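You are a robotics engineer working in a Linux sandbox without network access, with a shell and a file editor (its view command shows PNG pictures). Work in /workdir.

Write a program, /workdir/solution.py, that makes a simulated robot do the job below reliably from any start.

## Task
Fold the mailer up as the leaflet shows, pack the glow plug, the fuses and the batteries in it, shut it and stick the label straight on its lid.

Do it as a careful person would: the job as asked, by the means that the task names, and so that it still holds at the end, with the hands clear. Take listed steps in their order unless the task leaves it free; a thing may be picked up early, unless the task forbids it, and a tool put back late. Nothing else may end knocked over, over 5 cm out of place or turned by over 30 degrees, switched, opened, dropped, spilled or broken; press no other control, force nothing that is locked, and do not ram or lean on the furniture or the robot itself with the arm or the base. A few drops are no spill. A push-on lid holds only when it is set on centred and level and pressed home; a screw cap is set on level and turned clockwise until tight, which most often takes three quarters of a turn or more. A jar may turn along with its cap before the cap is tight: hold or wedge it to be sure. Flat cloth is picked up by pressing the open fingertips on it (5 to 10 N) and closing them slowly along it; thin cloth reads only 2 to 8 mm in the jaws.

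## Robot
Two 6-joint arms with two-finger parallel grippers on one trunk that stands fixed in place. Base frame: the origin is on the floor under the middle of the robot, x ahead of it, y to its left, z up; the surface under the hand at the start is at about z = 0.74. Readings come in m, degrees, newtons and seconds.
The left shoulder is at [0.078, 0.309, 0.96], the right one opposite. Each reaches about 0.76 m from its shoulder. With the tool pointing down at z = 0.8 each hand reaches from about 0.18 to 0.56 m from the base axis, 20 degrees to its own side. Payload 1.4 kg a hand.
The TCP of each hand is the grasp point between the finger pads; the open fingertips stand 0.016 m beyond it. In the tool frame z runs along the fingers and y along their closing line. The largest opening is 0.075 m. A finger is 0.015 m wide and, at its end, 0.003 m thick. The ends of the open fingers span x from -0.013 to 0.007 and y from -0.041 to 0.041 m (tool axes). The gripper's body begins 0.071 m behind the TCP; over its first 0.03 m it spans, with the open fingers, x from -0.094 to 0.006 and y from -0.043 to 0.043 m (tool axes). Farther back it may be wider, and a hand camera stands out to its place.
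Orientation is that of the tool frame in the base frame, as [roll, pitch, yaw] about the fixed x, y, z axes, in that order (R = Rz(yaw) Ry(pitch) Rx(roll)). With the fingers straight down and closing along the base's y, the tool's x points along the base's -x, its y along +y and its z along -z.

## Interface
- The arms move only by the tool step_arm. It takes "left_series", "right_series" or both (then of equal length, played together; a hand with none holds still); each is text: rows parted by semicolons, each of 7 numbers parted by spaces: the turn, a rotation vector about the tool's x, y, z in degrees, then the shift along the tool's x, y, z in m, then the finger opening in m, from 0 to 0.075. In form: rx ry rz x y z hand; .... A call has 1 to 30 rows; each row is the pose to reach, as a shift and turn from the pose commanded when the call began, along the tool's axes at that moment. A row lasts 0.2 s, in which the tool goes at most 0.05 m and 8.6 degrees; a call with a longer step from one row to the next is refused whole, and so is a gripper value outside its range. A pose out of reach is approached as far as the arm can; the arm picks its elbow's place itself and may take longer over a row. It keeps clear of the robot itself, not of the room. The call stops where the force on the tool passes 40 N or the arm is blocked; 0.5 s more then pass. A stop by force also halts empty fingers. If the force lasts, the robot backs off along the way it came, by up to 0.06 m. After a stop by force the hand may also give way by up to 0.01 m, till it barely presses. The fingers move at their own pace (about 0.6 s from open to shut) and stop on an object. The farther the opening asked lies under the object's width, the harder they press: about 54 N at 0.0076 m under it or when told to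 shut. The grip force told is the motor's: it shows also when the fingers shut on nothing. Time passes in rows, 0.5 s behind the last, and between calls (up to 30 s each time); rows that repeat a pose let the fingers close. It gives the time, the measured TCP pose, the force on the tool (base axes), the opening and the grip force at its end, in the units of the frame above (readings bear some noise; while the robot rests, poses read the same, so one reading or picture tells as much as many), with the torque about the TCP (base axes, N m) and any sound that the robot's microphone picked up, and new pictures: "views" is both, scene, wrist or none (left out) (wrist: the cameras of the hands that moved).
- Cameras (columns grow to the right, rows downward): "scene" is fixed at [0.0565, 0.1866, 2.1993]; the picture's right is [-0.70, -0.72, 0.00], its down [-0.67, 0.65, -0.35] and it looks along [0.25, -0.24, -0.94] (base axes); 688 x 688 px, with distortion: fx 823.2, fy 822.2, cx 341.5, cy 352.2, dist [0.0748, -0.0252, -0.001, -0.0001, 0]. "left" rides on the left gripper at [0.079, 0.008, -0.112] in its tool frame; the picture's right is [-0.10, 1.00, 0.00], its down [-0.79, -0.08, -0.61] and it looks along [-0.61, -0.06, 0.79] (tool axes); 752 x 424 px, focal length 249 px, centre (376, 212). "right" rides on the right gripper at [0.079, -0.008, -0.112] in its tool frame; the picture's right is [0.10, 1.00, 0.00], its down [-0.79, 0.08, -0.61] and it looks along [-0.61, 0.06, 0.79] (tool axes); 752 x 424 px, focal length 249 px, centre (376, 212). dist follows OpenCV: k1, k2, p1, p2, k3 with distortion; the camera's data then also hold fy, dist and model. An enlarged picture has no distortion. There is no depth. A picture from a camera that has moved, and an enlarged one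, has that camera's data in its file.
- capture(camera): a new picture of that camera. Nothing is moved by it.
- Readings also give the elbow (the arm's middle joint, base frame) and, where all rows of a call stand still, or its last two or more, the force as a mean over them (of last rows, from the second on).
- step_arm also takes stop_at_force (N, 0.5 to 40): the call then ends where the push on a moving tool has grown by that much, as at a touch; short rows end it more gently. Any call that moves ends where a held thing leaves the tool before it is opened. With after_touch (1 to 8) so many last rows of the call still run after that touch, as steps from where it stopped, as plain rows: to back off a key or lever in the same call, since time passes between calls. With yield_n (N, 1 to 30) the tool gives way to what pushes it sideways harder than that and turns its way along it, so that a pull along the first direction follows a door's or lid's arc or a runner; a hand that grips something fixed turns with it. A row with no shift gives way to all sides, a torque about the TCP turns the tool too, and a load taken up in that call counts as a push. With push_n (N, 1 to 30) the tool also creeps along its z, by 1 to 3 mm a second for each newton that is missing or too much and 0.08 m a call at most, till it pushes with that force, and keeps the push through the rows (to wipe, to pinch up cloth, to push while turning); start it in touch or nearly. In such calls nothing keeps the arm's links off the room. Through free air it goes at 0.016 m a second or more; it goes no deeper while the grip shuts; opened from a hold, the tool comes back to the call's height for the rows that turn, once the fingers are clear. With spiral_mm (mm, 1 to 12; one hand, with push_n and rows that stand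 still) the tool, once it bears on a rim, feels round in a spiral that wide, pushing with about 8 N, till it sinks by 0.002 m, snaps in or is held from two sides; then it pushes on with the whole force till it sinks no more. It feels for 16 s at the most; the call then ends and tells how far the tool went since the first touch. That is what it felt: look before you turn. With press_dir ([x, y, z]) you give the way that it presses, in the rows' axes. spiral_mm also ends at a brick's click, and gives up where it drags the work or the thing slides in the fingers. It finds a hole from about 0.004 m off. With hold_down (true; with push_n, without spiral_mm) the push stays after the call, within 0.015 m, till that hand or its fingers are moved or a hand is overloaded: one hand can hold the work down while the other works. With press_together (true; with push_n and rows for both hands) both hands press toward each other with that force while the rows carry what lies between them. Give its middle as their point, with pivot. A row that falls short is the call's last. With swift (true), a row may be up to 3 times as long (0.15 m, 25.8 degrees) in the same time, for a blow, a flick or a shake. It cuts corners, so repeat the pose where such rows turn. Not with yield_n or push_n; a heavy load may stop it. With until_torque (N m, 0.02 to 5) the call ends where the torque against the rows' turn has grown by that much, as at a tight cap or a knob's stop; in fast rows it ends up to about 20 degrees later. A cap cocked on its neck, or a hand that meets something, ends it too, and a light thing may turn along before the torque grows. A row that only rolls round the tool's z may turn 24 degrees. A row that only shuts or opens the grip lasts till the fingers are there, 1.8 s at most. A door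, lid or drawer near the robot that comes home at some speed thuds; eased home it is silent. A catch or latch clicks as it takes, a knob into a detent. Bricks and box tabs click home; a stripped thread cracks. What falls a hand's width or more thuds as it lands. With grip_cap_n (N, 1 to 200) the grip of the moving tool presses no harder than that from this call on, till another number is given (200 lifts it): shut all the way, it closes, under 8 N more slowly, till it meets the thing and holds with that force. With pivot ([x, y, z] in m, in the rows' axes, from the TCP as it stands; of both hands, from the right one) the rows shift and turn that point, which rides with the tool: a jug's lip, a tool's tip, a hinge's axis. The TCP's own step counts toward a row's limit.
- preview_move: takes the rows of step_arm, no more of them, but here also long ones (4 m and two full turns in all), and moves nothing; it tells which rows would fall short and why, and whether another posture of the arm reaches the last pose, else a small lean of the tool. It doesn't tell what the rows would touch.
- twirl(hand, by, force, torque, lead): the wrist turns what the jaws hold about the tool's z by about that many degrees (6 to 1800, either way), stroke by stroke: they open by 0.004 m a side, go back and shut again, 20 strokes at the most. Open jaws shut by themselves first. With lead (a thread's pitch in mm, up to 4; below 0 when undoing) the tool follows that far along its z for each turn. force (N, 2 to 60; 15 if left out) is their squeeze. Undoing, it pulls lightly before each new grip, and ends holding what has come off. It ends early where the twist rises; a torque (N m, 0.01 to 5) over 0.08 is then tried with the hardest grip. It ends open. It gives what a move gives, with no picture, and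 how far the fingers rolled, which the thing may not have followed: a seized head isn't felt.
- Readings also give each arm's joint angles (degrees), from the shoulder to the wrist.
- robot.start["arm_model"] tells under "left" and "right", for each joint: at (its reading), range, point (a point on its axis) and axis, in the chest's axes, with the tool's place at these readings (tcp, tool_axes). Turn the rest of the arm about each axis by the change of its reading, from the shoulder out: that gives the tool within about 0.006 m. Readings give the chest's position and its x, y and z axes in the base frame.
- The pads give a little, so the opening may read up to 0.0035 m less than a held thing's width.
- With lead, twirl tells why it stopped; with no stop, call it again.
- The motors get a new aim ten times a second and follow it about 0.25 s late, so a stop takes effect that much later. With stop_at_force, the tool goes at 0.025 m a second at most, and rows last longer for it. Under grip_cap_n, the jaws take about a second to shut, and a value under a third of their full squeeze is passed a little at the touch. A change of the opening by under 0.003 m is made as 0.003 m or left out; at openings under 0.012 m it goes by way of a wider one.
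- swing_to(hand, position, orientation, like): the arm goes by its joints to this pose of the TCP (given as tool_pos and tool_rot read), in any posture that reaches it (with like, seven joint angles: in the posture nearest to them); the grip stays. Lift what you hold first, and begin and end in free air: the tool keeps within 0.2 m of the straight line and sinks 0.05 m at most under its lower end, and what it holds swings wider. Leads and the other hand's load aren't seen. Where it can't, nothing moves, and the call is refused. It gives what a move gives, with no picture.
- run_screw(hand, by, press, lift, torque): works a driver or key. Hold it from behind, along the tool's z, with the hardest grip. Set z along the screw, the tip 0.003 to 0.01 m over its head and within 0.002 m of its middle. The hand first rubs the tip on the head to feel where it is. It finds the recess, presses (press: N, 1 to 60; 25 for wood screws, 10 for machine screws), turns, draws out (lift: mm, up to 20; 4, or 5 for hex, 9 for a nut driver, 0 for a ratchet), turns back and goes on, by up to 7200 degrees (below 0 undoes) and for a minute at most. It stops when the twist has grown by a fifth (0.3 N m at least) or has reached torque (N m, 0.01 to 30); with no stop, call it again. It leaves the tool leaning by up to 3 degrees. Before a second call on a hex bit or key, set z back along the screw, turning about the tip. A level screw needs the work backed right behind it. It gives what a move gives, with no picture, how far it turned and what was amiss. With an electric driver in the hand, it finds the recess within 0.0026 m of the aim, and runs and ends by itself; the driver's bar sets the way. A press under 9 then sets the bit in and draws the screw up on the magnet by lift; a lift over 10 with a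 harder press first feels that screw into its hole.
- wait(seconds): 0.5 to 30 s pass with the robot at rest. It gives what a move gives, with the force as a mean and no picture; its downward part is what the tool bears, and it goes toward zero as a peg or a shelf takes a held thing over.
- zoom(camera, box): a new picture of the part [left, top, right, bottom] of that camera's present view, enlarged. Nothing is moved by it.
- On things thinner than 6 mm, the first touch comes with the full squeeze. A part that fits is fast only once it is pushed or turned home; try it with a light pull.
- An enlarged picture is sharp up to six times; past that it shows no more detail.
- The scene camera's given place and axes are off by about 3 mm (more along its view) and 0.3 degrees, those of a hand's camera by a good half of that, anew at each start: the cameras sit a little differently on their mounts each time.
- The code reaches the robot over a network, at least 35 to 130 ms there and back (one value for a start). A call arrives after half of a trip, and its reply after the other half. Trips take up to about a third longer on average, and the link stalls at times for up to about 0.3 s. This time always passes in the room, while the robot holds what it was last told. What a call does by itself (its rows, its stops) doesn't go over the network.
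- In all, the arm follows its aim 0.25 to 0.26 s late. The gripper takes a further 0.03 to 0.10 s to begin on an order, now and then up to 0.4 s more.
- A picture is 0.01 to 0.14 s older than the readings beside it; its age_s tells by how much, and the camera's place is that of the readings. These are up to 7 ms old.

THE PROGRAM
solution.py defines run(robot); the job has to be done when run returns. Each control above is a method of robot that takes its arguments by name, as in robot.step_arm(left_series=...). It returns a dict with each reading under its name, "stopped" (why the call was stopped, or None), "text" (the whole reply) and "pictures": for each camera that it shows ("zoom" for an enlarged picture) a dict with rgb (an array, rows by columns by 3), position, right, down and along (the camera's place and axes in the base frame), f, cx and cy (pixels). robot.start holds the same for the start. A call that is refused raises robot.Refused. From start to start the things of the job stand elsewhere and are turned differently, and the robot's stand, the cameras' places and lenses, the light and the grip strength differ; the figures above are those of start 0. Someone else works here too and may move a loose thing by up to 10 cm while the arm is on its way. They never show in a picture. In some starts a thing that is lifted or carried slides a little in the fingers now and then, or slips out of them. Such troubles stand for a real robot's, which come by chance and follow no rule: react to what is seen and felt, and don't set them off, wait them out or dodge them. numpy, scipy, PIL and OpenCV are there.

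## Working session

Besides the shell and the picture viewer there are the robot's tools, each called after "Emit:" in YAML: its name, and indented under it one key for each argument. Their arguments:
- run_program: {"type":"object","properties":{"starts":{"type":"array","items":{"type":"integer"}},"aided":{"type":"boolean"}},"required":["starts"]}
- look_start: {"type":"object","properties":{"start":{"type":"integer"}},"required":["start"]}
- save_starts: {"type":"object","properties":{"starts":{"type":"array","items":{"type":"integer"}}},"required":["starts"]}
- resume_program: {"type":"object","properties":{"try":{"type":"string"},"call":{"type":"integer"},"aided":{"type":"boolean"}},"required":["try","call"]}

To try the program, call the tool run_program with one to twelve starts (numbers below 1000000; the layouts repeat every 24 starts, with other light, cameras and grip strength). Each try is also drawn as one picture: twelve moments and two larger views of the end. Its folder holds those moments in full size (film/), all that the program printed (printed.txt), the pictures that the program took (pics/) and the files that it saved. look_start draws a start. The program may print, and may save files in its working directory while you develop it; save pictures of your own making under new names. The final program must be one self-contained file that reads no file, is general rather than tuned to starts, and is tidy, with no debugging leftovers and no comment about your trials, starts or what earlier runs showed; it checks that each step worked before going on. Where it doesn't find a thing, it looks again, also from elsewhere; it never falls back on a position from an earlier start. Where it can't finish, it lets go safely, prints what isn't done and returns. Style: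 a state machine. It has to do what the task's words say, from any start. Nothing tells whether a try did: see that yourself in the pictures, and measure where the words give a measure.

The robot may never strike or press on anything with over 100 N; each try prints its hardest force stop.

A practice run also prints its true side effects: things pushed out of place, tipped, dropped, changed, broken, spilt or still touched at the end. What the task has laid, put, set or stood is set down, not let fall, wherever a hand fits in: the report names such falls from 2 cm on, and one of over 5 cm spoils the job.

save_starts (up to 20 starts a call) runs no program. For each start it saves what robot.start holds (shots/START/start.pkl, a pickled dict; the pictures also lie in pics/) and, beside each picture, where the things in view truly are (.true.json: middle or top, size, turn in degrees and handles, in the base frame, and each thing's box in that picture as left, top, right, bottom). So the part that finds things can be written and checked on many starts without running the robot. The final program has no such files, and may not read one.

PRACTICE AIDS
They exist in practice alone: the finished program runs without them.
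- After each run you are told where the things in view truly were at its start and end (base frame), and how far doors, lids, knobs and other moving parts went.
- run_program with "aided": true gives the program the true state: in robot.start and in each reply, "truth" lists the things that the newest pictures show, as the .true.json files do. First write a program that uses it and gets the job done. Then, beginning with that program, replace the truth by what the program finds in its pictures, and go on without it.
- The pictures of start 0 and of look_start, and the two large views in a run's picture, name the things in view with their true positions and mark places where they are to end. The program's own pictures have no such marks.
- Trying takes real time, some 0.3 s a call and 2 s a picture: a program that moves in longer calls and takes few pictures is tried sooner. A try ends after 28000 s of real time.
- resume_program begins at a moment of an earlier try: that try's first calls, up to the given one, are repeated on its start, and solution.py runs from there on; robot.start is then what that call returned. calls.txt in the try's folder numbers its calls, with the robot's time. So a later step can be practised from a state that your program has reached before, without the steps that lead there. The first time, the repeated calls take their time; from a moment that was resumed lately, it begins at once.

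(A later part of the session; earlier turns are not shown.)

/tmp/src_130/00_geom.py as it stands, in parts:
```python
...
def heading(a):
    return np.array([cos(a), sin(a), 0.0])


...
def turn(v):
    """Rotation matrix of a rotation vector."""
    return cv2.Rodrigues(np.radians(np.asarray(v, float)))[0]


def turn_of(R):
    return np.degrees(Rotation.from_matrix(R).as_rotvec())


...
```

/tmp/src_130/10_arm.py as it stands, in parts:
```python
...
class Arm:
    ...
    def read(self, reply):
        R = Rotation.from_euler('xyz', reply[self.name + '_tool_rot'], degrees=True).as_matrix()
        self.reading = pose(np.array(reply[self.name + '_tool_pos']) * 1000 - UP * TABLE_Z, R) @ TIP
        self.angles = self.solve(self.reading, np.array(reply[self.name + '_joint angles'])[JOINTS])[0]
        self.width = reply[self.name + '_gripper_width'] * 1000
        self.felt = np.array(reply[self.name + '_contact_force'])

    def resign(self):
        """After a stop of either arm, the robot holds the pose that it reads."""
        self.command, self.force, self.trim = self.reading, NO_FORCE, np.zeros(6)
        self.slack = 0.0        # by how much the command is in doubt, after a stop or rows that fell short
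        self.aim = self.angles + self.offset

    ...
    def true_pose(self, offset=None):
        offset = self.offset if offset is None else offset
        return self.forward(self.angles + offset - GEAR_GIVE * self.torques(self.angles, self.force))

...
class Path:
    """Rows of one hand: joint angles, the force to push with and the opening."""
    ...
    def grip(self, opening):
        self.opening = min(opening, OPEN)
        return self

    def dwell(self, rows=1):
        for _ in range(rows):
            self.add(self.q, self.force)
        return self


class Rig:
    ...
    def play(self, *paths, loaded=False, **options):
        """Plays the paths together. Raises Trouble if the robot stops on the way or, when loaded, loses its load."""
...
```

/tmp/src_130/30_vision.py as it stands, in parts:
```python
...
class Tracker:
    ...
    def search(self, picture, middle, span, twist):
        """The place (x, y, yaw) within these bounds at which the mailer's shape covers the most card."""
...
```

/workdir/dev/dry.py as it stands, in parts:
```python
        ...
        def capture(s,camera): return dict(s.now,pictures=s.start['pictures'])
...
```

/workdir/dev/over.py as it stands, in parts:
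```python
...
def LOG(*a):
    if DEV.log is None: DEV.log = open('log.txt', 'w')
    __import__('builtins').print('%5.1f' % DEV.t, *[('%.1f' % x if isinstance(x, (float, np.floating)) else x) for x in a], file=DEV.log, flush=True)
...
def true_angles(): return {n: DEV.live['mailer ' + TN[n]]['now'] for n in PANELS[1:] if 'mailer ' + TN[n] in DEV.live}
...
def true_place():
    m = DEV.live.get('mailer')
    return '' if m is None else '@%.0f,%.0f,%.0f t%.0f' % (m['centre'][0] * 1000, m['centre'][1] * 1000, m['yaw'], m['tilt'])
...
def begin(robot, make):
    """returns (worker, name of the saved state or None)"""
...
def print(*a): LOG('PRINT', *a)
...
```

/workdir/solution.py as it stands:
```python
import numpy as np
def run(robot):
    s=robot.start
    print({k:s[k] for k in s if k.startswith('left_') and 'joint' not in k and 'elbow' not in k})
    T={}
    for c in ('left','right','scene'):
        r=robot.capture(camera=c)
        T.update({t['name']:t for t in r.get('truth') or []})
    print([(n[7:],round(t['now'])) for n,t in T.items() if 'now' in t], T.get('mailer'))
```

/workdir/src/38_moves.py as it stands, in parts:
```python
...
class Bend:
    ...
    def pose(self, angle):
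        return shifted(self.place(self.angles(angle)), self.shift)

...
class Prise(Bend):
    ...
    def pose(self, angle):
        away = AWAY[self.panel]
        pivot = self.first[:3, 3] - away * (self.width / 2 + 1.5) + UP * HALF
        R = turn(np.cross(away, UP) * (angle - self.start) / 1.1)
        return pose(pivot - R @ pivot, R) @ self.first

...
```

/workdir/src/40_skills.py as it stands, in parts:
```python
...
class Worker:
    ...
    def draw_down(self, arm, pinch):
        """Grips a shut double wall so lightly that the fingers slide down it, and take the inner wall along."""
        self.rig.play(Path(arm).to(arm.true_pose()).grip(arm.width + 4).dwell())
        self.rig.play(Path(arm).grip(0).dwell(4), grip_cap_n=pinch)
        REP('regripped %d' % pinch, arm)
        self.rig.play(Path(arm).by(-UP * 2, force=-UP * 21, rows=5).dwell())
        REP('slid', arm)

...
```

```bash
cd /workdir && for f in runs/1[12][0-9]_*/log.txt; do n=$(grep -c " slid " $f); s=$(grep -c " squeezed " $f); r=$(grep -c " rolled " $f); [ $s -gt $((r+1)) ] && echo $f $r $s $n; done; cat > dev/lk.sh <<'E'
#!/bin/bash
grep -h " rolled \|squeezed\|regripped\|slid\|heard\|seat_tabs\|-- roll_sides\|TROUBLE\|worked" "$@" | sed -E 's/(fr|ba|R[BF]|L[BF]|[RL]wi|fl|li)=-?[0-9]+(\([0-9-]*\))? ?//g; s/@.*//; s/Rou=90 Rto=(79|8[0-9]) Rin=(9[0-9]|100) //; s/\[ +/[/g; s/  +/ /g' | cut -c1-140
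E
chmod +x dev/lk.sh; f=$(for f in runs/129_*/log.txt; do [ $(grep -c " slid " $f) -ge 6 ] && echo $f; done); echo $f; dev/lk.sh $f | tail -32
```

```text
runs/110_start109/log.txt 2 4 3
runs/110_start111/log.txt 3 9 6
runs/110_start112/log.txt 2 4 3
runs/112_start127/log.txt 2 4 2
runs/125_start135/log.txt 2 4 2
runs/125_start150/log.txt 2 4 2
runs/129_start139/log.txt 2 4 3
runs/129_start141/log.txt 2 4 2
runs/129_start143/log.txt 2 6 6
runs/129_start146/log.txt 2 4 2
runs/129_start143/log.txt
532.2 -- roll_sides | Rto=12(16) 
561.1 -- roll_sides | Lto=10(10) Lin=-3(-1) 
592.9 -- roll_sides | Rou=37(36) 
634.6 rolled r [85.6 2.9 22.8] aim [84. 0. 16.] F [0.5 -1.5 4.9] w 29.7 | Rou=90 Rto=99 Rin=59 Lto=10 
638.9 squeezed r [91.7 4.9 23.1] aim [85.6 3. 20. ] F [5.3 -4.7 2.5] w 9.1 | Rou=90 Rto=72 Rin=108 Lto=10 
641.8 regripped 8 r [93.9 6.3 24.6] aim [91.7 4.9 23.1] F [-0.5 0.3 0.4] w 8.8 | Rou=90 Rto=79 Rin=101 Lto=10 
643.6 TEXT heard: click, click
643.6 slid r [92.6 4.3 22.6] aim [91.7 4.9 21.1] F [0.4 -2.2 26.3] w 8.8 | Rou=90 Rto=80 Rin=101 Lto=10 
649.4 -- roll_sides | Rou=90(90) Rto=88(80) Rin=92(100) 
676.3 -- roll_sides | Rto=88(80) Rin=92(99) Lou=36 Lto=15 
712.9 rolled l [-85.6 2.8 25.4] aim [-84. 0. 16.] F [-2. -3.2 9.8] w 28.0 | Lou=90 Lto=99 Lin=59 
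716.5 squeezed l [-89.5 4.8 25.5] aim [-85.5 3. 20. ] F [-3.5 -4.4 5.5] w 9.5 | Lou=90 Lto=69 Lin=110 
719.5 regripped 8 l [-90.6 5.8 25.8] aim [-89.5 4.8 25.5] F [2.1 3. 0.1] w 14.0 | Lou=89 Lto=72 Lin=101 
721.4 slid l [-92.2 1.1 7.5] aim [-89.5 4.8 23.5] F [0.4 3.1 13.6] w 14.0 | Lou=90 Lto=70 Lin=105 
727.0 squeezed l [-90.9 -2.9 13. ] aim [-85.5 3. 20. ] F [-2.6 -2.4 -2.2] w 8.8 | Lou=90 Lto=70 Lin=110 
729.8 regripped 6 l [-93. -5.4 10.6] aim [-90.9 -2.9 13. ] F [-0.5 0.1 2.7] w 10.1 | Lou=90 Lto=69 Lin=110 
731.7 slid l [-94.7 -8.1 5.1] aim [-90.9 -2.9 11. ] F [-1.3 -2.1 24.9] w 8.8 | Lou=90 Lto=74 Lin=106 
737.1 squeezed l [-90.3 -2.9 15.2] aim [-85.5 3. 20. ] F [-3.7 -2.5 -0.2] w 8.8 | Lou=90 Lto=74 Lin=106 
740.0 regripped 10 l [-92.6 -2.8 14.7] aim [-90.3 -3. 15.2] F [1. -1.1 3. ] w 8.8 | Lou=90 Lto=76 Lin=104 
741.9 slid l [-95.1 -5.2 11.8] aim [-90.3 -3. 13.2] F [-0.3 -1.8 26. ] w 8.8 | Lou=90 Lto=77 Lin=103 
746.8 squeezed l [-90.1 -2. 17.5] aim [-85.5 3. 20. ] F [-3.4 -3.2 0.6] w 8.8 | Lou=90 Lto=73 Lin=107 
749.9 regripped 5 l [-92. -2.9 16.3] aim [-90.1 -2. 17.5] F [0.8 0.5 1.2] w 8.8 | Lou=90 Lto=76 Lin=105 
751.8 slid l [-94.4 -5.2 13.4] aim [-90.1 -2. 15.5] F [-0.2 -2.9 28.2] w 8.8 | Lou=90 Lto=76 Lin=104 
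756.7 squeezed l [-89.8 -0.1 18.5] aim [-85.5 3. 20. ] F [-3.1 -3.1 1.4] w 8.8 | Lou=90 Lto=72 Lin=108 
759.6 regripped 8 l [-92.5 0.9 18.6] aim [-89.8 -0.1 18.5] F [1.2 2.1 0.6] w 8.8 | Lou=90 Lto=76 Lin=105 
761.5 slid l [-94. -2. 15.8] aim [-89.8 -0.1 16.5] F [-0.2 -2.4 26.9] w 8.8 | Lou=90 Lto=76 Lin=104 
772.0 -- roll_sides | Rto=88(80) Rin=92(99) Lou=97(90) Lto=86(78) Lin=91(101) 
779.6 TEXT heard: click, click
784.1 -- seat_tabs | Rto=88(80) Rin=92(99) Lou=90(90) Lto=88(80) Lin=92(99) 
```

```bash
cd /workdir; grep -h " squeezed " runs/1[123][0-9]_*/log.txt | wc -l; python3 - <<'E'
import glob,re,collections
C=collections.defaultdict(list)
for f in sorted(glob.glob('runs/1[123][0-9]_*/log.txt')):
    L=[l for l in open(f) if re.search(r' (rolled|squeezed|regripped \d+|slid) [lr] |heard',l)]
    for i,l in enumerate(L):
        if ' squeezed ' in l and i+2<len(L) and 'regripped' in L[i+1]:
            s=l.split()[2].upper();g=lambda l,k:(re.search(s+k+r'=(\d+)',l) or [0,'0'])[1]
            z=float(re.search(r'\[([^]]*)\]',l)[1].split()[2])
            C[(s,'first' if ' rolled ' in L[i-1] else 'later',int(g(l,'to')))].append('%s%s'%('+' if 'heard' in L[i+2] else '-',g(L[i+1],'to')))
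for k in sorted(C): print(k,dict(collections.Counter(C[k])))
E
```

```text
115
('L', 'first', 69) {'-74': 1, '-72': 2}
('L', 'first', 70) {'-72': 1, '-70': 1, '+79': 1}
('L', 'first', 71) {'+79': 1, '+71': 1, '+75': 1}
('L', 'first', 72) {'-79': 1, '+78': 1, '+70': 1, '+79': 1, '+80': 1}
('L', 'first', 73) {'+79': 1, '+80': 1}
('L', 'first', 74) {'+79': 1, '+80': 1}
('L', 'first', 75) {'+80': 1, '+79': 2}
('L', 'first', 76) {'+80': 1}
('L', 'later', 70) {'-69': 1}
('L', 'later', 71) {'-78': 1, '+70': 1}
('L', 'later', 72) {'-76': 1, '+78': 1}
('L', 'later', 73) {'+78': 1, '-76': 1}
('L', 'later', 74) {'-76': 1}
('L', 'later', 78) {'-78': 1}
('R', 'first', 68) {'+69': 1}
('R', 'first', 69) {'-70': 2, '+70': 2, '+80': 1}
('R', 'first', 70) {'+76': 1, '-70': 1}
('R', 'first', 71) {'+70': 1, '+69': 1}
('R', 'first', 72) {'+79': 2, '+77': 1}
('R', 'first', 74) {'+79': 2, '+80': 1}
('R', 'first', 77) {'+79': 1}
('R', 'later', 69) {'+72': 2, '+70': 1}
('R', 'later', 70) {'-70': 1}
('R', 'later', 72) {'-77': 1, '+78': 1, '+79': 1}
('R', 'later', 73) {'+80': 1, '+79': 2}
('R', 'later', 74) {'-78': 1}
('R', 'later', 75) {'+79': 1}
('R', 'later', 88) {'-88': 3}
('R', 'later', 89) {'-88': 1}
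('R', 'later', 90) {'-89': 1}
```

```bash
cd /workdir && cat > dev/x30.py <<'E'
def experiment(robot):
    w,name=begin(robot,Job)
    for a in w.rig.arms.values():
        a.read(robot.start);a.resign();a.opening=0;a.sense=np.zeros(6)
    arm=w.left;R=w.rig.robot
    def tell(tag):
        r=R.capture(camera='left');T=true_angles()
        LOG(tag,'w %.1f grip %.1f'%(r['left_gripper_width']*1000,r['left_grip_force']),'z %.1f'%(r['left_tool_pos'][2]*1000-740),np.array(r['left_contact_force']),'top %.1f inner %.1f'%(T['left top'],T['left inner']))
    tell('start')
    w.rig.play(Path(arm).dwell(4),grip_cap_n=8);tell('cap 8')
    for f in (7,14,21):
        w.rig.play(Path(arm).by(-UP*0.7,force=-UP*f,rows=2).dwell());tell('push %d'%f)
E
python3 dev/mk.py x30.py 131@1018:take_stock576
```

```text
131_start1018 state_1018_8436_take_stock576.pkl
```

Emit:
resume_program:
  try: "130_start1018"
  call: 556
  aided: true

```text
start 1018: the program ran to its end; ended at 824 s after 1 calls; force stops 0; side effects: order mailer front is still touched; order mailer left side is still touched; order mailer left inner is still touched; picture: runs/133_start1018/film.png
truly, at the start (base frame, m): mailer middle [0.536, 0.057, 0.741], turned 133.0 degrees; glow plug middle [0.309, 0.243, 0.749], turned 146.0 degrees; mailer inside top [0.533, 0.054, 0.743], turned 133.0 degrees; fuses middle [0.671, 0.287, 0.748], turned 74.0 degrees; batteries middle [0.519, 0.287, 0.748], turned 74.0 degrees; label middle [0.327, -0.368, 0.815], turned -99.0 degrees; mailer right inner wall middle [0.408, 0.194, 0.741], turned to 0.0 degrees (shut 90.0, open 0.0); mailer right lid wing middle [0.341, 0.016, 0.741], turned to 0.0 degrees (shut 90.0, open 0.0); mailer right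 wall top middle [0.43, 0.17, 0.741], turned to 0.0 degrees (shut 90.0, open 0.0); mailer tuck flap middle [0.353, -0.113, 0.741], turned to -0.0 degrees (shut 90.0, open 0.0); mailer right outer wall middle [0.452, 0.147, 0.741], turned to -0.0 degrees (shut 90.0, open 0.0); mailer lid middle [0.412, -0.058, 0.741], turned to -0.0 degrees (shut 90.0, open 0.0); mailer right back ear middle [0.396, 0.084, 0.741], turned to 0.0 degrees (shut 90.0, open 0.0); mailer right front ear middle [0.519, 0.199, 0.741], turned to -0.0 degrees (shut 90.0, open 0.0); mailer back wall middle [0.473, -0.001, 0.741], turned to -0.0 degrees (shut 90.0, open 0.0); mailer left lid wing middle [0.482, -0.135, 0.741], turned to 0.0 degrees (shut 90.0, open 0.0)
truly, at the end (base frame, m): mailer middle [0.446, 0.062, 0.743], turned -80.0 degrees; fuses middle [0.671, 0.287, 0.748], turned 74.0 degrees; batteries middle [0.541, 0.383, 0.748], turned 73.0 degrees; label middle [0.327, -0.368, 0.815], turned -99.0 degrees; mailer left inner wall middle [0.43, 0.147, 0.776], turned to 114.9 degrees (shut 90.0, open 0.0); mailer left outer wall middle [0.429, 0.153, 0.773], turned to 90.3 degrees (shut 90.0, open 0.0); mailer left wall top middle [0.429, 0.15, 0.803], turned to 64.9 degrees (shut 90.0, open 0.0); mailer left front ear middle [0.399, 0.145, 0.77], turned to 89.8 degrees (shut 90.0, open 0.0); mailer front wall middle [0.389, 0.052, 0.77], turned to 89.8 degrees (shut 90.0, open 0.0); mailer right inner wall middle [0.459, -0.024, 0.774], turned to 99.4 degrees (shut 90.0, open 0.0); mailer right wall top middle [0.459, -0.028, 0.802], turned to 79.8 degrees (shut 90.0, open 0.0); mailer right outer wall middle [0.461, -0.031, 0.773], turned to 89.6 degrees (shut 90.0, open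 0.0); mailer right back ear middle [0.492, -0.022, 0.773], turned to 89.5 degrees (shut 90.0, open 0.0); mailer left lid wing middle [0.486, 0.173, 0.859], turned to 0.1 degrees (shut 90.0, open 0.0); mailer back wall middle [0.502, 0.071, 0.775], turned to 87.5 degrees (shut 90.0, open 0.0); mailer lid middle [0.504, 0.071, 0.858], turned to -1.4 degrees (shut 90.0, open 0.0)
truly, parts that move: mailer right inner wall turns from 90 (shut) to 0 (open) degrees: 0 at the start, -1.6 to 107.9 on the way, 99.4 at the end; mailer right lid wing turns from 90 (shut) to 0 (open) degrees: 0 at the start, 0 to 0.1 on the way, 0.1 at the end; mailer right wall top turns from 90 (shut) to 0 (open) degrees: 0 at the start, -0.1 to 99.2 on the way, 79.8 at the end; mailer tuck flap turns from 90 (shut) to 0 (open) degrees: -0 at the start, -0 to 69.5 on the way, 33.3 at the end; mailer right outer wall turns from 90 (shut) to 0 (open) degrees: -0 at the start, -0 to 90.4 on the way, 89.6 at the end; mailer lid turns from 90 (shut) to 0 (open) degrees: -0 at the start, -5.1 to 12.9 on the way, -1.4 at the end; mailer right back ear turns from 90 (shut) to 0 (open) degrees: 0 at the start, 0 to 151.4 on the way, 89.5 at the end; mailer right front ear turns from 90 (shut) to 0 (open) degrees: -0 at the start, -3.1 to 148.9 on the way, 89.5 at the end
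```

```bash
cd /workdir && cat runs/133_start1018/log.txt | cut -c1-200
```

```text
824.1 resumed (1018, 8436) take_stock576
824.1 TRACE [('run', 2951), ('experiment', 2961), ('tell', 2960)] KeyError: 'left_gripper_width'
```

```bash
cd /workdir && sed -i "s/r=R.capture(camera='left');T=true_angles()/r=R.wait(seconds=0.5);R.capture(camera='left');T=true_angles()/" dev/x30.py && python3 dev/mk.py x30.py 131@1018:take_stock576
```

```text
131_start1018 state_1018_8436_take_stock576.pkl
```

Emit:
resume_program:
  try: "130_start1018"
  call: 556
  aided: true

```text
start 1018: the program ran to its end; ended at 836 s after 14 calls; force stops 0; side effects: order mailer front is still touched; order mailer left side is still touched; order mailer left inner is still touched; picture: runs/134_start1018/film.png
truly, at the start (base frame, m): mailer middle [0.536, 0.057, 0.741], turned 133.0 degrees; glow plug middle [0.309, 0.243, 0.749], turned 146.0 degrees; mailer inside top [0.533, 0.054, 0.743], turned 133.0 degrees; fuses middle [0.671, 0.287, 0.748], turned 74.0 degrees; batteries middle [0.519, 0.287, 0.748], turned 74.0 degrees; label middle [0.327, -0.368, 0.815], turned -99.0 degrees; mailer right inner wall middle [0.408, 0.194, 0.741], turned to 0.0 degrees (shut 90.0, open 0.0); mailer right lid wing middle [0.341, 0.016, 0.741], turned to 0.0 degrees (shut 90.0, open 0.0); mailer right wall top middle [0.43, 0.17, 0.741], turned to 0.0 degrees (shut 90.0, open 0.0); mailer tuck flap middle [0.353, -0.113, 0.741], turned to -0.0 degrees (shut 90.0, open 0.0); mailer right outer wall middle [0.452, 0.147, 0.741], turned to -0.0 degrees (shut 90.0, open 0.0); mailer lid middle [0.412, -0.058, 0.741], turned to -0.0 degrees (shut 90.0, open 0.0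); mailer right back ear middle [0.396, 0.084, 0.741], turned to 0.0 degrees (shut 90.0, open 0.0); mailer right front ear middle [0.519, 0.199, 0.741], turned to -0.0 degrees (shut 90.0, open 0.0); mailer back wall middle [0.473, -0.001, 0.741], turned to -0.0 degrees (shut 90.0, open 0.0); mailer left lid wing middle [0.482, -0.135, 0.741], turned to 0.0 degrees (shut 90.0, open 0.0)
truly, at the end (base frame, m): mailer middle [0.446, 0.062, 0.741], turned -81.0 degrees; fuses middle [0.671, 0.287, 0.748], turned 74.0 degrees; batteries middle [0.541, 0.383, 0.748], turned 73.0 degrees; label middle [0.327, -0.368, 0.815], turned -99.0 degrees; mailer left inner wall middle [0.432, 0.147, 0.773], turned to 112.2 degrees (shut 90.0, open 0.0); mailer left outer wall middle [0.431, 0.154, 0.771], turned to 90.4 degrees (shut 90.0, open 0.0); mailer left wall top middle [0.431, 0.15, 0.801], turned to 67.8 degrees (shut 90.0, open 0.0); mailer left front ear middle [0.399, 0.145, 0.77], turned to 89.9 degrees (shut 90.0, open 0.0); mailer front wall middle [0.389, 0.052, 0.77], turned to 88.3 degrees (shut 90.0, open 0.0); mailer right inner wall middle [0.46, -0.023, 0.772], turned to 99.4 degrees (shut 90.0, open 0.0); mailer right wall top middle [0.461, -0.027, 0.8], turned to 79.8 degrees (shut 90.0, open 0.0); mailer right outer wall middle [0.461, -0.03, 0.771], turned to 89.6 degrees (shut 90.0, open 0.0); mailer right back ear middle [0.493, -0.022, 0.77], turned to 89.5 degrees (shut 90.0, open 0.0); mailer left lid wing middle [0.491, 0.174, 0.855], turned to 0.1 degrees (shut 90.0, open 0.0); mailer back wall middle [0.503, 0.071, 0.771], turned to 87.6 degrees (shut 90.0, open 0.0); mailer lid middle [0.508, 0.072, 0.854], turned to -1.4 degrees (shut 90.0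, open 0.0)
truly, parts that move: mailer right inner wall turns from 90 (shut) to 0 (open) degrees: 0 at the start, 0 to 99.4 on the way, 99.4 at the end; mailer right lid wing turns from 90 (shut) to 0 (open) degrees: 0 at the start, 0 to 0.1 on the way, 0.1 at the end; mailer right wall top turns from 90 (shut) to 0 (open) degrees: 0 at the start, 0 to 79.8 on the way, 79.8 at the end; mailer tuck flap turns from 90 (shut) to 0 (open) degrees: -0 at the start, -0 to -0 on the way, -0 at the end; mailer right outer wall turns from 90 (shut) to 0 (open) degrees: -0 at the start, -0 to 89.6 on the way, 89.6 at the end; mailer lid turns from 90 (shut) to 0 (open) degrees: -0 at the start, -1.4 to -0 on the way, -1.4 at the end; mailer right back ear turns from 90 (shut) to 0 (open) degrees: 0 at the start, 0 to 89.5 on the way, 89.5 at the end; mailer right front ear turns from 90 (shut) to 0 (open) degrees: -0 at the start, -0 to -0 on the way, -0 at the end
```

```bash
cd /workdir && cat runs/134_start1018/log.txt | cut -c1-200
```

```text
824.1 resumed (1018, 8436) take_stock576
825.2 start w 8.7 grip 21.9 z 38.9 [-3.7  2.3 -4.5] top 64.9 inner 114.9
828.0 cap 8 w 8.7 grip 21.4 z 39.1 [-3.2  2.3 -5. ] top 65.0 inner 114.9
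830.4 push 7 w 8.9 grip 21.9 z 36.5 [-3.1  2.8  8.1] top 65.5 inner 114.4
832.9 push 14 w 8.9 grip 22.0 z 33.8 [-2.5  0.3 15.4] top 65.8 inner 114.1
835.4 push 21 w 8.9 grip 22.5 z 32.2 [-2.5 -0.1 23.7] top 67.7 inner 112.2
```

```bash
cd /workdir && python3 - <<'E'
s=open('dev/x30.py').read()
s=s[:s.index("    w.rig.play(Path(arm).dwell(4)")]+"""    for o in (arm.width-1.2,):
        w.rig.play(Path(arm).grip(o).dwell(3),grip_cap_n=200);tell('opening %.1f'%o)
    for f in (7,14,21):
        w.rig.play(Path(arm).by(-UP*0.7,force=-UP*f,rows=2).dwell());tell('push %d'%f)
"""
open('dev/x30.py','w').write(s)
E
python3 dev/mk.py x30.py 131@1018:take_stock576
```

```text
131_start1018 state_1018_8436_take_stock576.pkl
```

Emit:
resume_program:
  try: "130_start1018"
  call: 556
  aided: true

```text
start 1018: the program ran to its end; ended at 835 s after 14 calls; force stops 0; side effects: order mailer front is still touched; order mailer left side is still touched; order mailer left inner is still touched; picture: runs/135_start1018/film.png
truly, at the start (base frame, m): mailer middle [0.536, 0.057, 0.741], turned 133.0 degrees; glow plug middle [0.309, 0.243, 0.749], turned 146.0 degrees; mailer inside top [0.533, 0.054, 0.743], turned 133.0 degrees; fuses middle [0.671, 0.287, 0.748], turned 74.0 degrees; batteries middle [0.519, 0.287, 0.748], turned 74.0 degrees; label middle [0.327, -0.368, 0.815], turned -99.0 degrees; mailer right inner wall middle [0.408, 0.194, 0.741], turned to 0.0 degrees (shut 90.0, open 0.0); mailer right lid wing middle [0.341, 0.016, 0.741], turned to 0.0 degrees (shut 90.0, open 0.0); mailer right wall top middle [0.43, 0.17, 0.741], turned to 0.0 degrees (shut 90.0, open 0.0); mailer tuck flap middle [0.353, -0.113, 0.741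], turned to -0.0 degrees (shut 90.0, open 0.0); mailer right outer wall middle [0.452, 0.147, 0.741], turned to -0.0 degrees (shut 90.0, open 0.0); mailer lid middle [0.412, -0.058, 0.741], turned to -0.0 degrees (shut 90.0, open 0.0); mailer right back ear middle [0.396, 0.084, 0.741], turned to 0.0 degrees (shut 90.0, open 0.0); mailer right front ear middle [0.519, 0.199, 0.741], turned to -0.0 degrees (shut 90.0, open 0.0); mailer back wall middle [0.473, -0.001, 0.741], turned to -0.0 degrees (shut 90.0, open 0.0); mailer left lid wing middle [0.482, -0.135, 0.741], turned to 0.0 degrees (shut 90.0, open 0.0)
truly, at the end (base frame, m): mailer middle [0.446, 0.062, 0.741], turned -81.0 degrees; fuses middle [0.671, 0.287, 0.748], turned 74.0 degrees; batteries middle [0.541, 0.383, 0.748], turned 73.0 degrees; label middle [0.327, -0.368, 0.815], turned -99.0 degrees; mailer left inner wall middle [0.432, 0.147, 0.773], turned to 112.3 degrees (shut 90.0, open 0.0); mailer left outer wall middle [0.431, 0.154, 0.771], turned to 90.4 degrees (shut 90.0, open 0.0); mailer left wall top middle [0.431, 0.15, 0.801], turned to 67.7 degrees (shut 90.0, open 0.0); mailer left front ear middle [0.399, 0.145, 0.77], turned to 89.9 degrees (shut 90.0, open 0.0); mailer front wall middle [0.389, 0.052, 0.77], turned to 88.3 degrees (shut 90.0, open 0.0); mailer right inner wall middle [0.46, -0.023, 0.772], turned to 99.4 degrees (shut 90.0, open 0.0); mailer right wall top middle [0.461, -0.027, 0.8], turned to 79.8 degrees (shut 90.0, open 0.0); mailer right outer wall middle [0.461, -0.03, 0.771], turned to 89.6 degrees (shut 90.0, open 0.0); mailer right back ear middle [0.493, -0.022, 0.77], turned to 89.5 degrees (shut 90.0, open 0.0); mailer left lid wing middle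 [0.491, 0.174, 0.855], turned to 0.1 degrees (shut 90.0, open 0.0); mailer back wall middle [0.503, 0.071, 0.771], turned to 87.6 degrees (shut 90.0, open 0.0); mailer lid middle [0.508, 0.072, 0.854], turned to -1.3 degrees (shut 90.0, open 0.0)
truly, parts that move: mailer right inner wall turns from 90 (shut) to 0 (open) degrees: 0 at the start, 0 to 99.4 on the way, 99.4 at the end; mailer right lid wing turns from 90 (shut) to 0 (open) degrees: 0 at the start, 0 to 0.1 on the way, 0.1 at the end; mailer right wall top turns from 90 (shut) to 0 (open) degrees: 0 at the start, 0 to 79.8 on the way, 79.8 at the end; mailer tuck flap turns from 90 (shut) to 0 (open) degrees: -0 at the start, -0 to -0 on the way, -0 at the end; mailer right outer wall turns from 90 (shut) to 0 (open) degrees: -0 at the start, -0 to 89.6 on the way, 89.6 at the end; mailer lid turns from 90 (shut) to 0 (open) degrees: -0 at the start, -1.4 to -0 on the way, -1.3 at the end; mailer right back ear turns from 90 (shut) to 0 (open) degrees: 0 at the start, 0 to 89.5 on the way, 89.5 at the end; mailer right front ear turns from 90 (shut) to 0 (open) degrees: -0 at the start, -0 to -0 on the way, -0 at the end
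```

```bash
cd /workdir && cat runs/135_start1018/log.txt | cut -c1-200
```

```text
824.1 resumed (1018, 8436) take_stock576
825.2 start w 8.7 grip 21.9 z 38.9 [-3.7  2.3 -4.5] top 64.9 inner 114.9
827.7 opening 7.5 w 8.7 grip 21.4 z 39.1 [-3.2  2.3 -5.1] top 65.0 inner 114.9
830.1 push 7 w 8.9 grip 21.5 z 36.6 [-2.2  2.   7.4] top 65.5 inner 114.4
832.6 push 14 w 8.9 grip 22.4 z 33.7 [-1.8  1.7 14.5] top 65.7 inner 114.1
835.1 push 21 w 8.9 grip 22.1 z 32.2 [-3.   0.8 21.2] top 67.6 inner 112.3
```

```bash
cd /workdir && python3 - <<'E'
s=open('dev/x30.py').read()
s=s[:s.index("    for o in")]+"""    w.rig.play(Path(arm).by(NO_FORCE,force=-UP*7,rows=2).dwell());tell('push 7')
    o=arm.width+0.5
    w.rig.play(Path(arm).grip(o).dwell(3),grip_cap_n=200);tell('opening %.1f'%o)
    for f in (14,21):
        w.rig.play(Path(arm).by(-UP*0.7,force=-UP*f,rows=2).dwell());tell('push %d'%f)
"""
open('dev/x30.py','w').write(s)
E
python3 dev/mk.py x30.py 131@1018:take_stock576
```

```text
131_start1018 state_1018_8436_take_stock576.pkl
```

Emit:
resume_program:
  try: "130_start1018"
  call: 556
  aided: true

```text
start 1018: the program ran to its end; ended at 836 s after 14 calls; force stops 0; side effects: order mailer front is still touched; order mailer left side is still touched; order mailer left inner is still touched; picture: runs/136_start1018/film.png
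truly, at the start (base frame, m): mailer middle [0.536, 0.057, 0.741], turned 133.0 degrees; glow plug middle [0.309, 0.243, 0.749], turned 146.0 degrees; mailer inside top [0.533, 0.054, 0.743], turned 133.0 degrees; fuses middle [0.671, 0.287, 0.748], turned 74.0 degrees; batteries middle [0.519, 0.287, 0.748], turned 74.0 degrees; label middle [0.327, -0.368, 0.815], turned -99.0 degrees; mailer right inner wall middle [0.408, 0.194, 0.741], turned to 0.0 degrees (shut 90.0, open 0.0); mailer right lid wing middle [0.341, 0.016, 0.741], turned to 0.0 degrees (shut 90.0, open 0.0); mailer right wall top middle [0.43, 0.17, 0.741], turned to 0.0 degrees (shut 90.0, open 0.0); mailer tuck flap middle [0.353, -0.113, 0.741], turned to -0.0 degrees (shut 90.0, open 0.0); mailer right outer wall middle [0.452, 0.147, 0.741], turned to -0.0 degrees (shut 90.0, open 0.0); mailer lid middle [0.412, -0.058, 0.741], turned to -0.0 degrees (shut 90.0, open 0.0); mailer right back ear middle [0.396, 0.084, 0.741], turned to 0.0 degrees (shut 90.0, open 0.0); mailer right front ear middle [0.519, 0.199, 0.741], turned to -0.0 degrees (shut 90.0, open 0.0); mailer back wall middle [0.473, -0.001, 0.741], turned to -0.0 degrees (shut 90.0, open 0.0); mailer left lid wing middle [0.482, -0.135, 0.741], turned to 0.0 degrees (shut 90.0, open 0.0)
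truly, at the end (base frame, m): mailer middle [0.446, 0.062, 0.741], turned -80.0 degrees; fuses middle [0.671, 0.287, 0.748], turned 74.0 degrees; batteries middle [0.541, 0.383, 0.748], turned 73.0 degrees; label middle [0.327, -0.368, 0.815], turned -99.0 degrees; mailer left inner wall middle [0.431, 0.147, 0.773], turned to 110.4 degrees (shut 90.0, open 0.0); mailer left outer wall middle [0.43, 0.154, 0.771], turned to 90.4 degrees (shut 90.0, open 0.0); mailer left front ear middle [0.399, 0.145, 0.77], turned to 89.9 degrees (shut 90.0, open 0.0); mailer left wall top middle [0.431, 0.15, 0.801], turned to 69.6 degrees (shut 90.0, open 0.0); mailer front wall middle [0.389, 0.052, 0.77], turned to 88.8 degrees (shut 90.0, open 0.0); mailer right inner wall middle [0.46, -0.023, 0.772], turned to 99.4 degrees (shut 90.0, open 0.0); mailer right wall top middle [0.461, -0.027, 0.8], turned to 79.8 degrees (shut 90.0, open 0.0); mailer right outer wall middle [0.461, -0.03, 0.771], turned to 89.6 degrees (shut 90.0, open 0.0); mailer right back ear middle [0.493, -0.022, 0.77], turned to 89.5 degrees (shut 90.0, open 0.0); mailer left lid wing middle [0.491, 0.174, 0.855], turned to 0.1 degrees (shut 90.0, open 0.0); mailer back wall middle [0.503, 0.071, 0.771], turned to 87.0 degrees (shut 90.0, open 0.0); mailer lid middle [0.508, 0.072, 0.854], turned to -0.9 degrees (shut 90.0, open 0.0)
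truly, parts that move: mailer right inner wall turns from 90 (shut) to 0 (open) degrees: 0 at the start, 0 to 99.4 on the way, 99.4 at the end; mailer right lid wing turns from 90 (shut) to 0 (open) degrees: 0 at the start, 0 to 0.1 on the way, 0.1 at the end; mailer right wall top turns from 90 (shut) to 0 (open) degrees: 0 at the start, 0 to 79.8 on the way, 79.8 at the end; mailer tuck flap turns from 90 (shut) to 0 (open) degrees: -0 at the start, -0 to -0 on the way, -0 at the end; mailer right outer wall turns from 90 (shut) to 0 (open) degrees: -0 at the start, -0 to 89.6 on the way, 89.6 at the end; mailer lid turns from 90 (shut) to 0 (open) degrees: -0 at the start, -1.4 to -0 on the way, -0.9 at the end; mailer right back ear turns from 90 (shut) to 0 (open) degrees: 0 at the start, 0 to 89.5 on the way, 89.5 at the end; mailer right front ear turns from 90 (shut) to 0 (open) degrees: -0 at the start, -0 to -0 on the way, -0 at the end
```

```bash
cd /workdir && cat runs/136_start1018/log.txt | cut -c1-200
```

```text
824.1 resumed (1018, 8436) take_stock576
825.2 start w 8.7 grip 21.9 z 38.9 [-3.7  2.3 -4.5] top 64.9 inner 114.9
827.7 push 7 w 8.7 grip 21.7 z 37.0 [-2.4  1.6  1.9] top 65.5 inner 114.4
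830.9 opening 9.2 w 8.5 grip 50.6 z 34.5 [-1.8  2.4  2.5] top 69.5 inner 110.6
833.5 push 14 w 8.5 grip 50.7 z 33.1 [-2.9  3.6 14.6] top 69.5 inner 110.5
835.9 push 21 w 8.5 grip 50.9 z 29.7 [-1.6  1.4 21.2] top 69.6 inner 110.5
```

```bash
cd /workdir && python3 - <<'E'
s=open('dev/x30.py').read()
s=s[:s.index("    w.rig.play(Path(arm).by(NO_FORCE,force=-UP*7")]+"""    T=arm.true_pose()
    for a in (0,5,10,15,0):
        w.rig.play(Path(arm).to(pose(T[:3,3],turn(heading(10)*a)@T[:3,:3]),-UP*15,rows=2).dwell());tell('rock %d'%a);LOG(turn_of((arm.true_pose()@inv(T))[:3,:3]),true_place())
    w.draw_down(arm,8);tell('drawn')
"""
open('dev/x30.py','w').write(s)
E
python3 dev/mk.py x30.py 131@1018:take_stock576
```

```text
131_start1018 state_1018_8436_take_stock576.pkl
```

Emit:
resume_program:
  try: "130_start1018"
  call: 556
  aided: true

```text
start 1018: the program ran to its end; ended at 846 s after 22 calls; force stops 0; side effects: order mailer front is still touched; order mailer left side is still touched; order mailer left inner is still touched; order mailer flap is still touched; picture: runs/137_start1018/film.png
truly, at the start (base frame, m): mailer middle [0.536, 0.057, 0.741], turned 133.0 degrees; glow plug middle [0.309, 0.243, 0.749], turned 146.0 degrees; mailer inside top [0.533, 0.054, 0.743], turned 133.0 degrees; fuses middle [0.671, 0.287, 0.748], turned 74.0 degrees; batteries middle [0.519, 0.287, 0.748], turned 74.0 degrees; label middle [0.327, -0.368, 0.815], turned -99.0 degrees; mailer right inner wall middle [0.408, 0.194, 0.741], turned to 0.0 degrees (shut 90.0, open 0.0); mailer right lid wing middle [0.341, 0.016, 0.741], turned to 0.0 degrees (shut 90.0, open 0.0); mailer right wall top middle [0.43, 0.17, 0.741],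 turned to 0.0 degrees (shut 90.0, open 0.0); mailer tuck flap middle [0.353, -0.113, 0.741], turned to -0.0 degrees (shut 90.0, open 0.0); mailer right outer wall middle [0.452, 0.147, 0.741], turned to -0.0 degrees (shut 90.0, open 0.0); mailer lid middle [0.412, -0.058, 0.741], turned to -0.0 degrees (shut 90.0, open 0.0); mailer right back ear middle [0.396, 0.084, 0.741], turned to 0.0 degrees (shut 90.0, open 0.0); mailer right front ear middle [0.519, 0.199, 0.741], turned to -0.0 degrees (shut 90.0, open 0.0); mailer back wall middle [0.473, -0.001, 0.741], turned to -0.0 degrees (shut 90.0, open 0.0); mailer left lid wing middle [0.482, -0.135, 0.741], turned to 0.0 degrees (shut 90.0, open 0.0)
truly, at the end (base frame, m): mailer middle [0.446, 0.062, 0.741], turned -81.0 degrees; fuses middle [0.671, 0.287, 0.748], turned 74.0 degrees; batteries middle [0.541, 0.383, 0.748], turned 73.0 degrees; label middle [0.327, -0.368, 0.815], turned -99.0 degrees; mailer left outer wall middle [0.431, 0.153, 0.771], turned to 90.4 degrees (shut 90.0, open 0.0); mailer left inner wall middle [0.432, 0.147, 0.772], turned to 98.5 degrees (shut 90.0, open 0.0); mailer left wall top middle [0.431, 0.15, 0.8], turned to 81.8 degrees (shut 90.0, open 0.0); mailer left front ear middle [0.399, 0.145, 0.77], turned to 90.0 degrees (shut 90.0, open 0.0); mailer front wall middle [0.389, 0.052, 0.77], turned to 88.3 degrees (shut 90.0, open 0.0); mailer right inner wall middle [0.46, -0.024, 0.772], turned to 99.4 degrees (shut 90.0, open 0.0); mailer right wall top middle [0.461, -0.027, 0.8], turned to 79.8 degrees (shut 90.0, open 0.0); mailer right outer wall middle [0.461, -0.031, 0.771], turned to 89.6 degrees (shut 90.0, open 0.0); mailer back wall middle [0.502, 0.071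, 0.771], turned to 89.1 degrees (shut 90.0, open 0.0); mailer left lid wing middle [0.49, 0.174, 0.855], turned to 0.1 degrees (shut 90.0, open 0.0); mailer lid middle [0.507, 0.072, 0.854], turned to -4.4 degrees (shut 90.0, open 0.0); mailer right lid wing middle [0.525, -0.03, 0.855], turned to 0.1 degrees (shut 90.0, open 0.0)
truly, parts that move: mailer right inner wall turns from 90 (shut) to 0 (open) degrees: 0 at the start, 0 to 99.4 on the way, 99.4 at the end; mailer right lid wing turns from 90 (shut) to 0 (open) degrees: 0 at the start, 0 to 0.1 on the way, 0.1 at the end; mailer right wall top turns from 90 (shut) to 0 (open) degrees: 0 at the start, 0 to 79.8 on the way, 79.8 at the end; mailer tuck flap turns from 90 (shut) to 0 (open) degrees: -0 at the start, -0 to -0 on the way, -0 at the end; mailer right outer wall turns from 90 (shut) to 0 (open) degrees: -0 at the start, -0 to 89.6 on the way, 89.6 at the end; mailer lid turns from 90 (shut) to 0 (open) degrees: -0 at the start, -4.4 to -0 on the way, -4.4 at the end; mailer right back ear turns from 90 (shut) to 0 (open) degrees: 0 at the start, 0 to 89.5 on the way, 89.5 at the end; mailer right front ear turns from 90 (shut) to 0 (open) degrees: -0 at the start, -0 to -0 on the way, -0 at the end
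```

```bash
cd /workdir && cat runs/137_start1018/log.txt | cut -c1-130
```

```text
824.1 resumed (1018, 8436) take_stock576
825.2 start w 8.7 grip 21.9 z 38.9 [-3.7  2.3 -4.5] top 64.9 inner 114.9
827.7 rock 0 w 8.9 grip 21.5 z 34.6 [0.8 1.5 9.9] top 65.8 inner 114.1
827.7 [0.3 0.2 0.3] @446,62,-80 t0
830.7 rock 5 w 10.5 grip 26.2 z 33.7 [-4.5  5.8 12.9] top 72.0 inner 108.1
830.7 [4.5 1.3 1.9] @446,62,-80 t0
830.7    !hands 21 row 1/3
832.6 TEXT heard: click, click
833.7 rock 10 w 14.3 grip 27.9 z 32.7 [-5.7  6.5 13.1] top 80.9 inner 99.5
833.7 [9.6 2.6 2.3] @446,62,-80 t0
833.7    !hands 12 row 1/3
836.6 rock 15 w 17.7 grip 28.0 z 31.8 [-4.7  7.4 13.8] top 81.8 inner 98.6
836.6 [14.3  3.8  2.3] @446,62,-80 t0
836.6    !hands 21 row 0/4
839.3 rock 0 w 9.2 grip 21.5 z 31.2 [ 1.8 -1.8  8.1] top 81.8 inner 98.6
839.3 [1.1 0.  0.9] @446,62,-80 t0
842.5 regripped 8 l [-87.    8.3  26.8] aim [-86.6   1.3  21.7] F [-3.4 -4.   0.6] w 9.7 | fr=89 ba=89 Rou=90 Rto=80 Rin=99 LF=90 
844.5 slid l [-86.1   9.8  17.3] aim [-86.6   1.3  19.7] F [-0.9  1.5 14.2] w 10.0 | fr=88 ba=89 li=-3 Rou=90 Rto=80 Rin=99 LF=90 
845.6 drawn w 9.9 grip 8.6 z 23.0 [ 1.3  0.3 13.6] top 81.8 inner 98.5
```

```bash
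cd /workdir && python3 - <<'E'
import glob,re,numpy as np
R=[]
for f in sorted(glob.glob('runs/1[123][0-9]_*/log.txt')):
    s=open(f).read();m=re.findall(r'on lid \w+ \(array\(\[([^]]*)\]\), (?:np.float64\()?(-?[\d.]+)',s);p=re.findall(r'label plan \(.*?\((\d+), (-?\d+), (\d+)\)',s)
    if m: R.append([float(v) for v in m[-1][0].split(',')][:2]+[(float(m[-1][1])+90)%180-90]+[float(v) for v in (p[-1] if p else (0,0,0))])
R=np.array(R);print(len(R),R.mean(0).round(1),R.std(0).round(1));print(np.sort(R[:,1]).round().astype(int))
for k in sorted(set(map(tuple,R[:,3:]))): q=R[(R[:,3:]==k).all(1)];print(k,len(q),q[:,:3].mean(0).round(1),q[:,:3].std(0).round(1))
E
```

```text
34 [-3.4  5.6 -2.  58.2 17.6 52.2] [ 3.8  2.2  1.2 84.2  9.4  7.2]
[ 1  2  2  3  3  3  4  4  4  5  5  5  5  5  5  5  5  6  6  6  6  6  6  6
  7  7  7  7  7  8  8  9 10 11]
(np.float64(0.0), np.float64(0.0), np.float64(35.0)) 2 [-2.2  5.4 -2.3] [2.6 0.1 0.2]
(np.float64(0.0), np.float64(20.0), np.float64(35.0)) 1 [ 6.   4.9 -0.9] [0. 0. 0.]
(np.float64(0.0), np.float64(20.0), np.float64(45.0)) 4 [-3.6  4.6 -1.2] [1.8 1.1 0.5]
(np.float64(0.0), np.float64(20.0), np.float64(56.0)) 16 [-3.8  5.9 -1.9] [4.  1.6 0.8]
(np.float64(180.0), np.float64(0.0), np.float64(35.0)) 1 [-4.2  4.9 -4.1] [0. 0. 0.]
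(np.float64(180.0), np.float64(0.0), np.float64(56.0)) 3 [-6.2  7.8 -2.6] [1.5 1.7 0.2]
(np.float64(180.0), np.float64(20.0), np.float64(56.0)) 5 [-4.   3.  -3.3] [3.  2.2 1.6]
(np.float64(180.0), np.float64(40.0), np.float64(56.0)) 2 [ 0.5  8.1 -0.1] [1.6 2.7 0.8]
```

```bash
cd /workdir; ls; ls src dev | head -80; wc -l src/*; diff -r src /tmp/src_130 && echo same
```

```text
dev
fit
obs
old
pics
runs
shots
solution.py
src
start0
dev:
a.png
an3.py
an4.py
an6.py
b.png
b.sh
cal.pkl
chk.py
dry.py
dryall.sh
dryr.py
drysum.sh
e1.py
e2.py
e3.py
e4.py
e5.py
e6.py
e7.py
e8.py
e9.py
ed.py
elb.sh
ends.py
harv.py
k.py
ld.py
lg.sh
lga.sh
lgb.sh
lib.py
lint.py
lk.sh
m0.png
m1.png
m2.png
m3.png
mk.py
mont.py
ob.py
ob2.py
off.py
ov.sh
over.py
pic.py
r1.py
rect.py
replay.py
rmap.py
rolls.sh
rv.sh
sheet.py
t.sh
t1.py
t10.py
t11.py
t12.py
t13.py
t14.py
t15.py
t16.py
t17.py
t18.py
t19.py
t2.py
t20.py
t21.py
t22.py
t23.py
t24.py
t25.py
t26.py
t27.py
t28.py
t29.py
t3.py
t30.py
t31.py
t32.py
   129 src/00_geom.py
   303 src/10_arm.py
    98 src/20_model.py
   321 src/30_vision.py
   145 src/35_things.py
   393 src/38_moves.py
   600 src/40_skills.py
   290 src/45_goods.py
   161 src/50_plan.py
   352 src/60_job.py
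  2792 total
same
```

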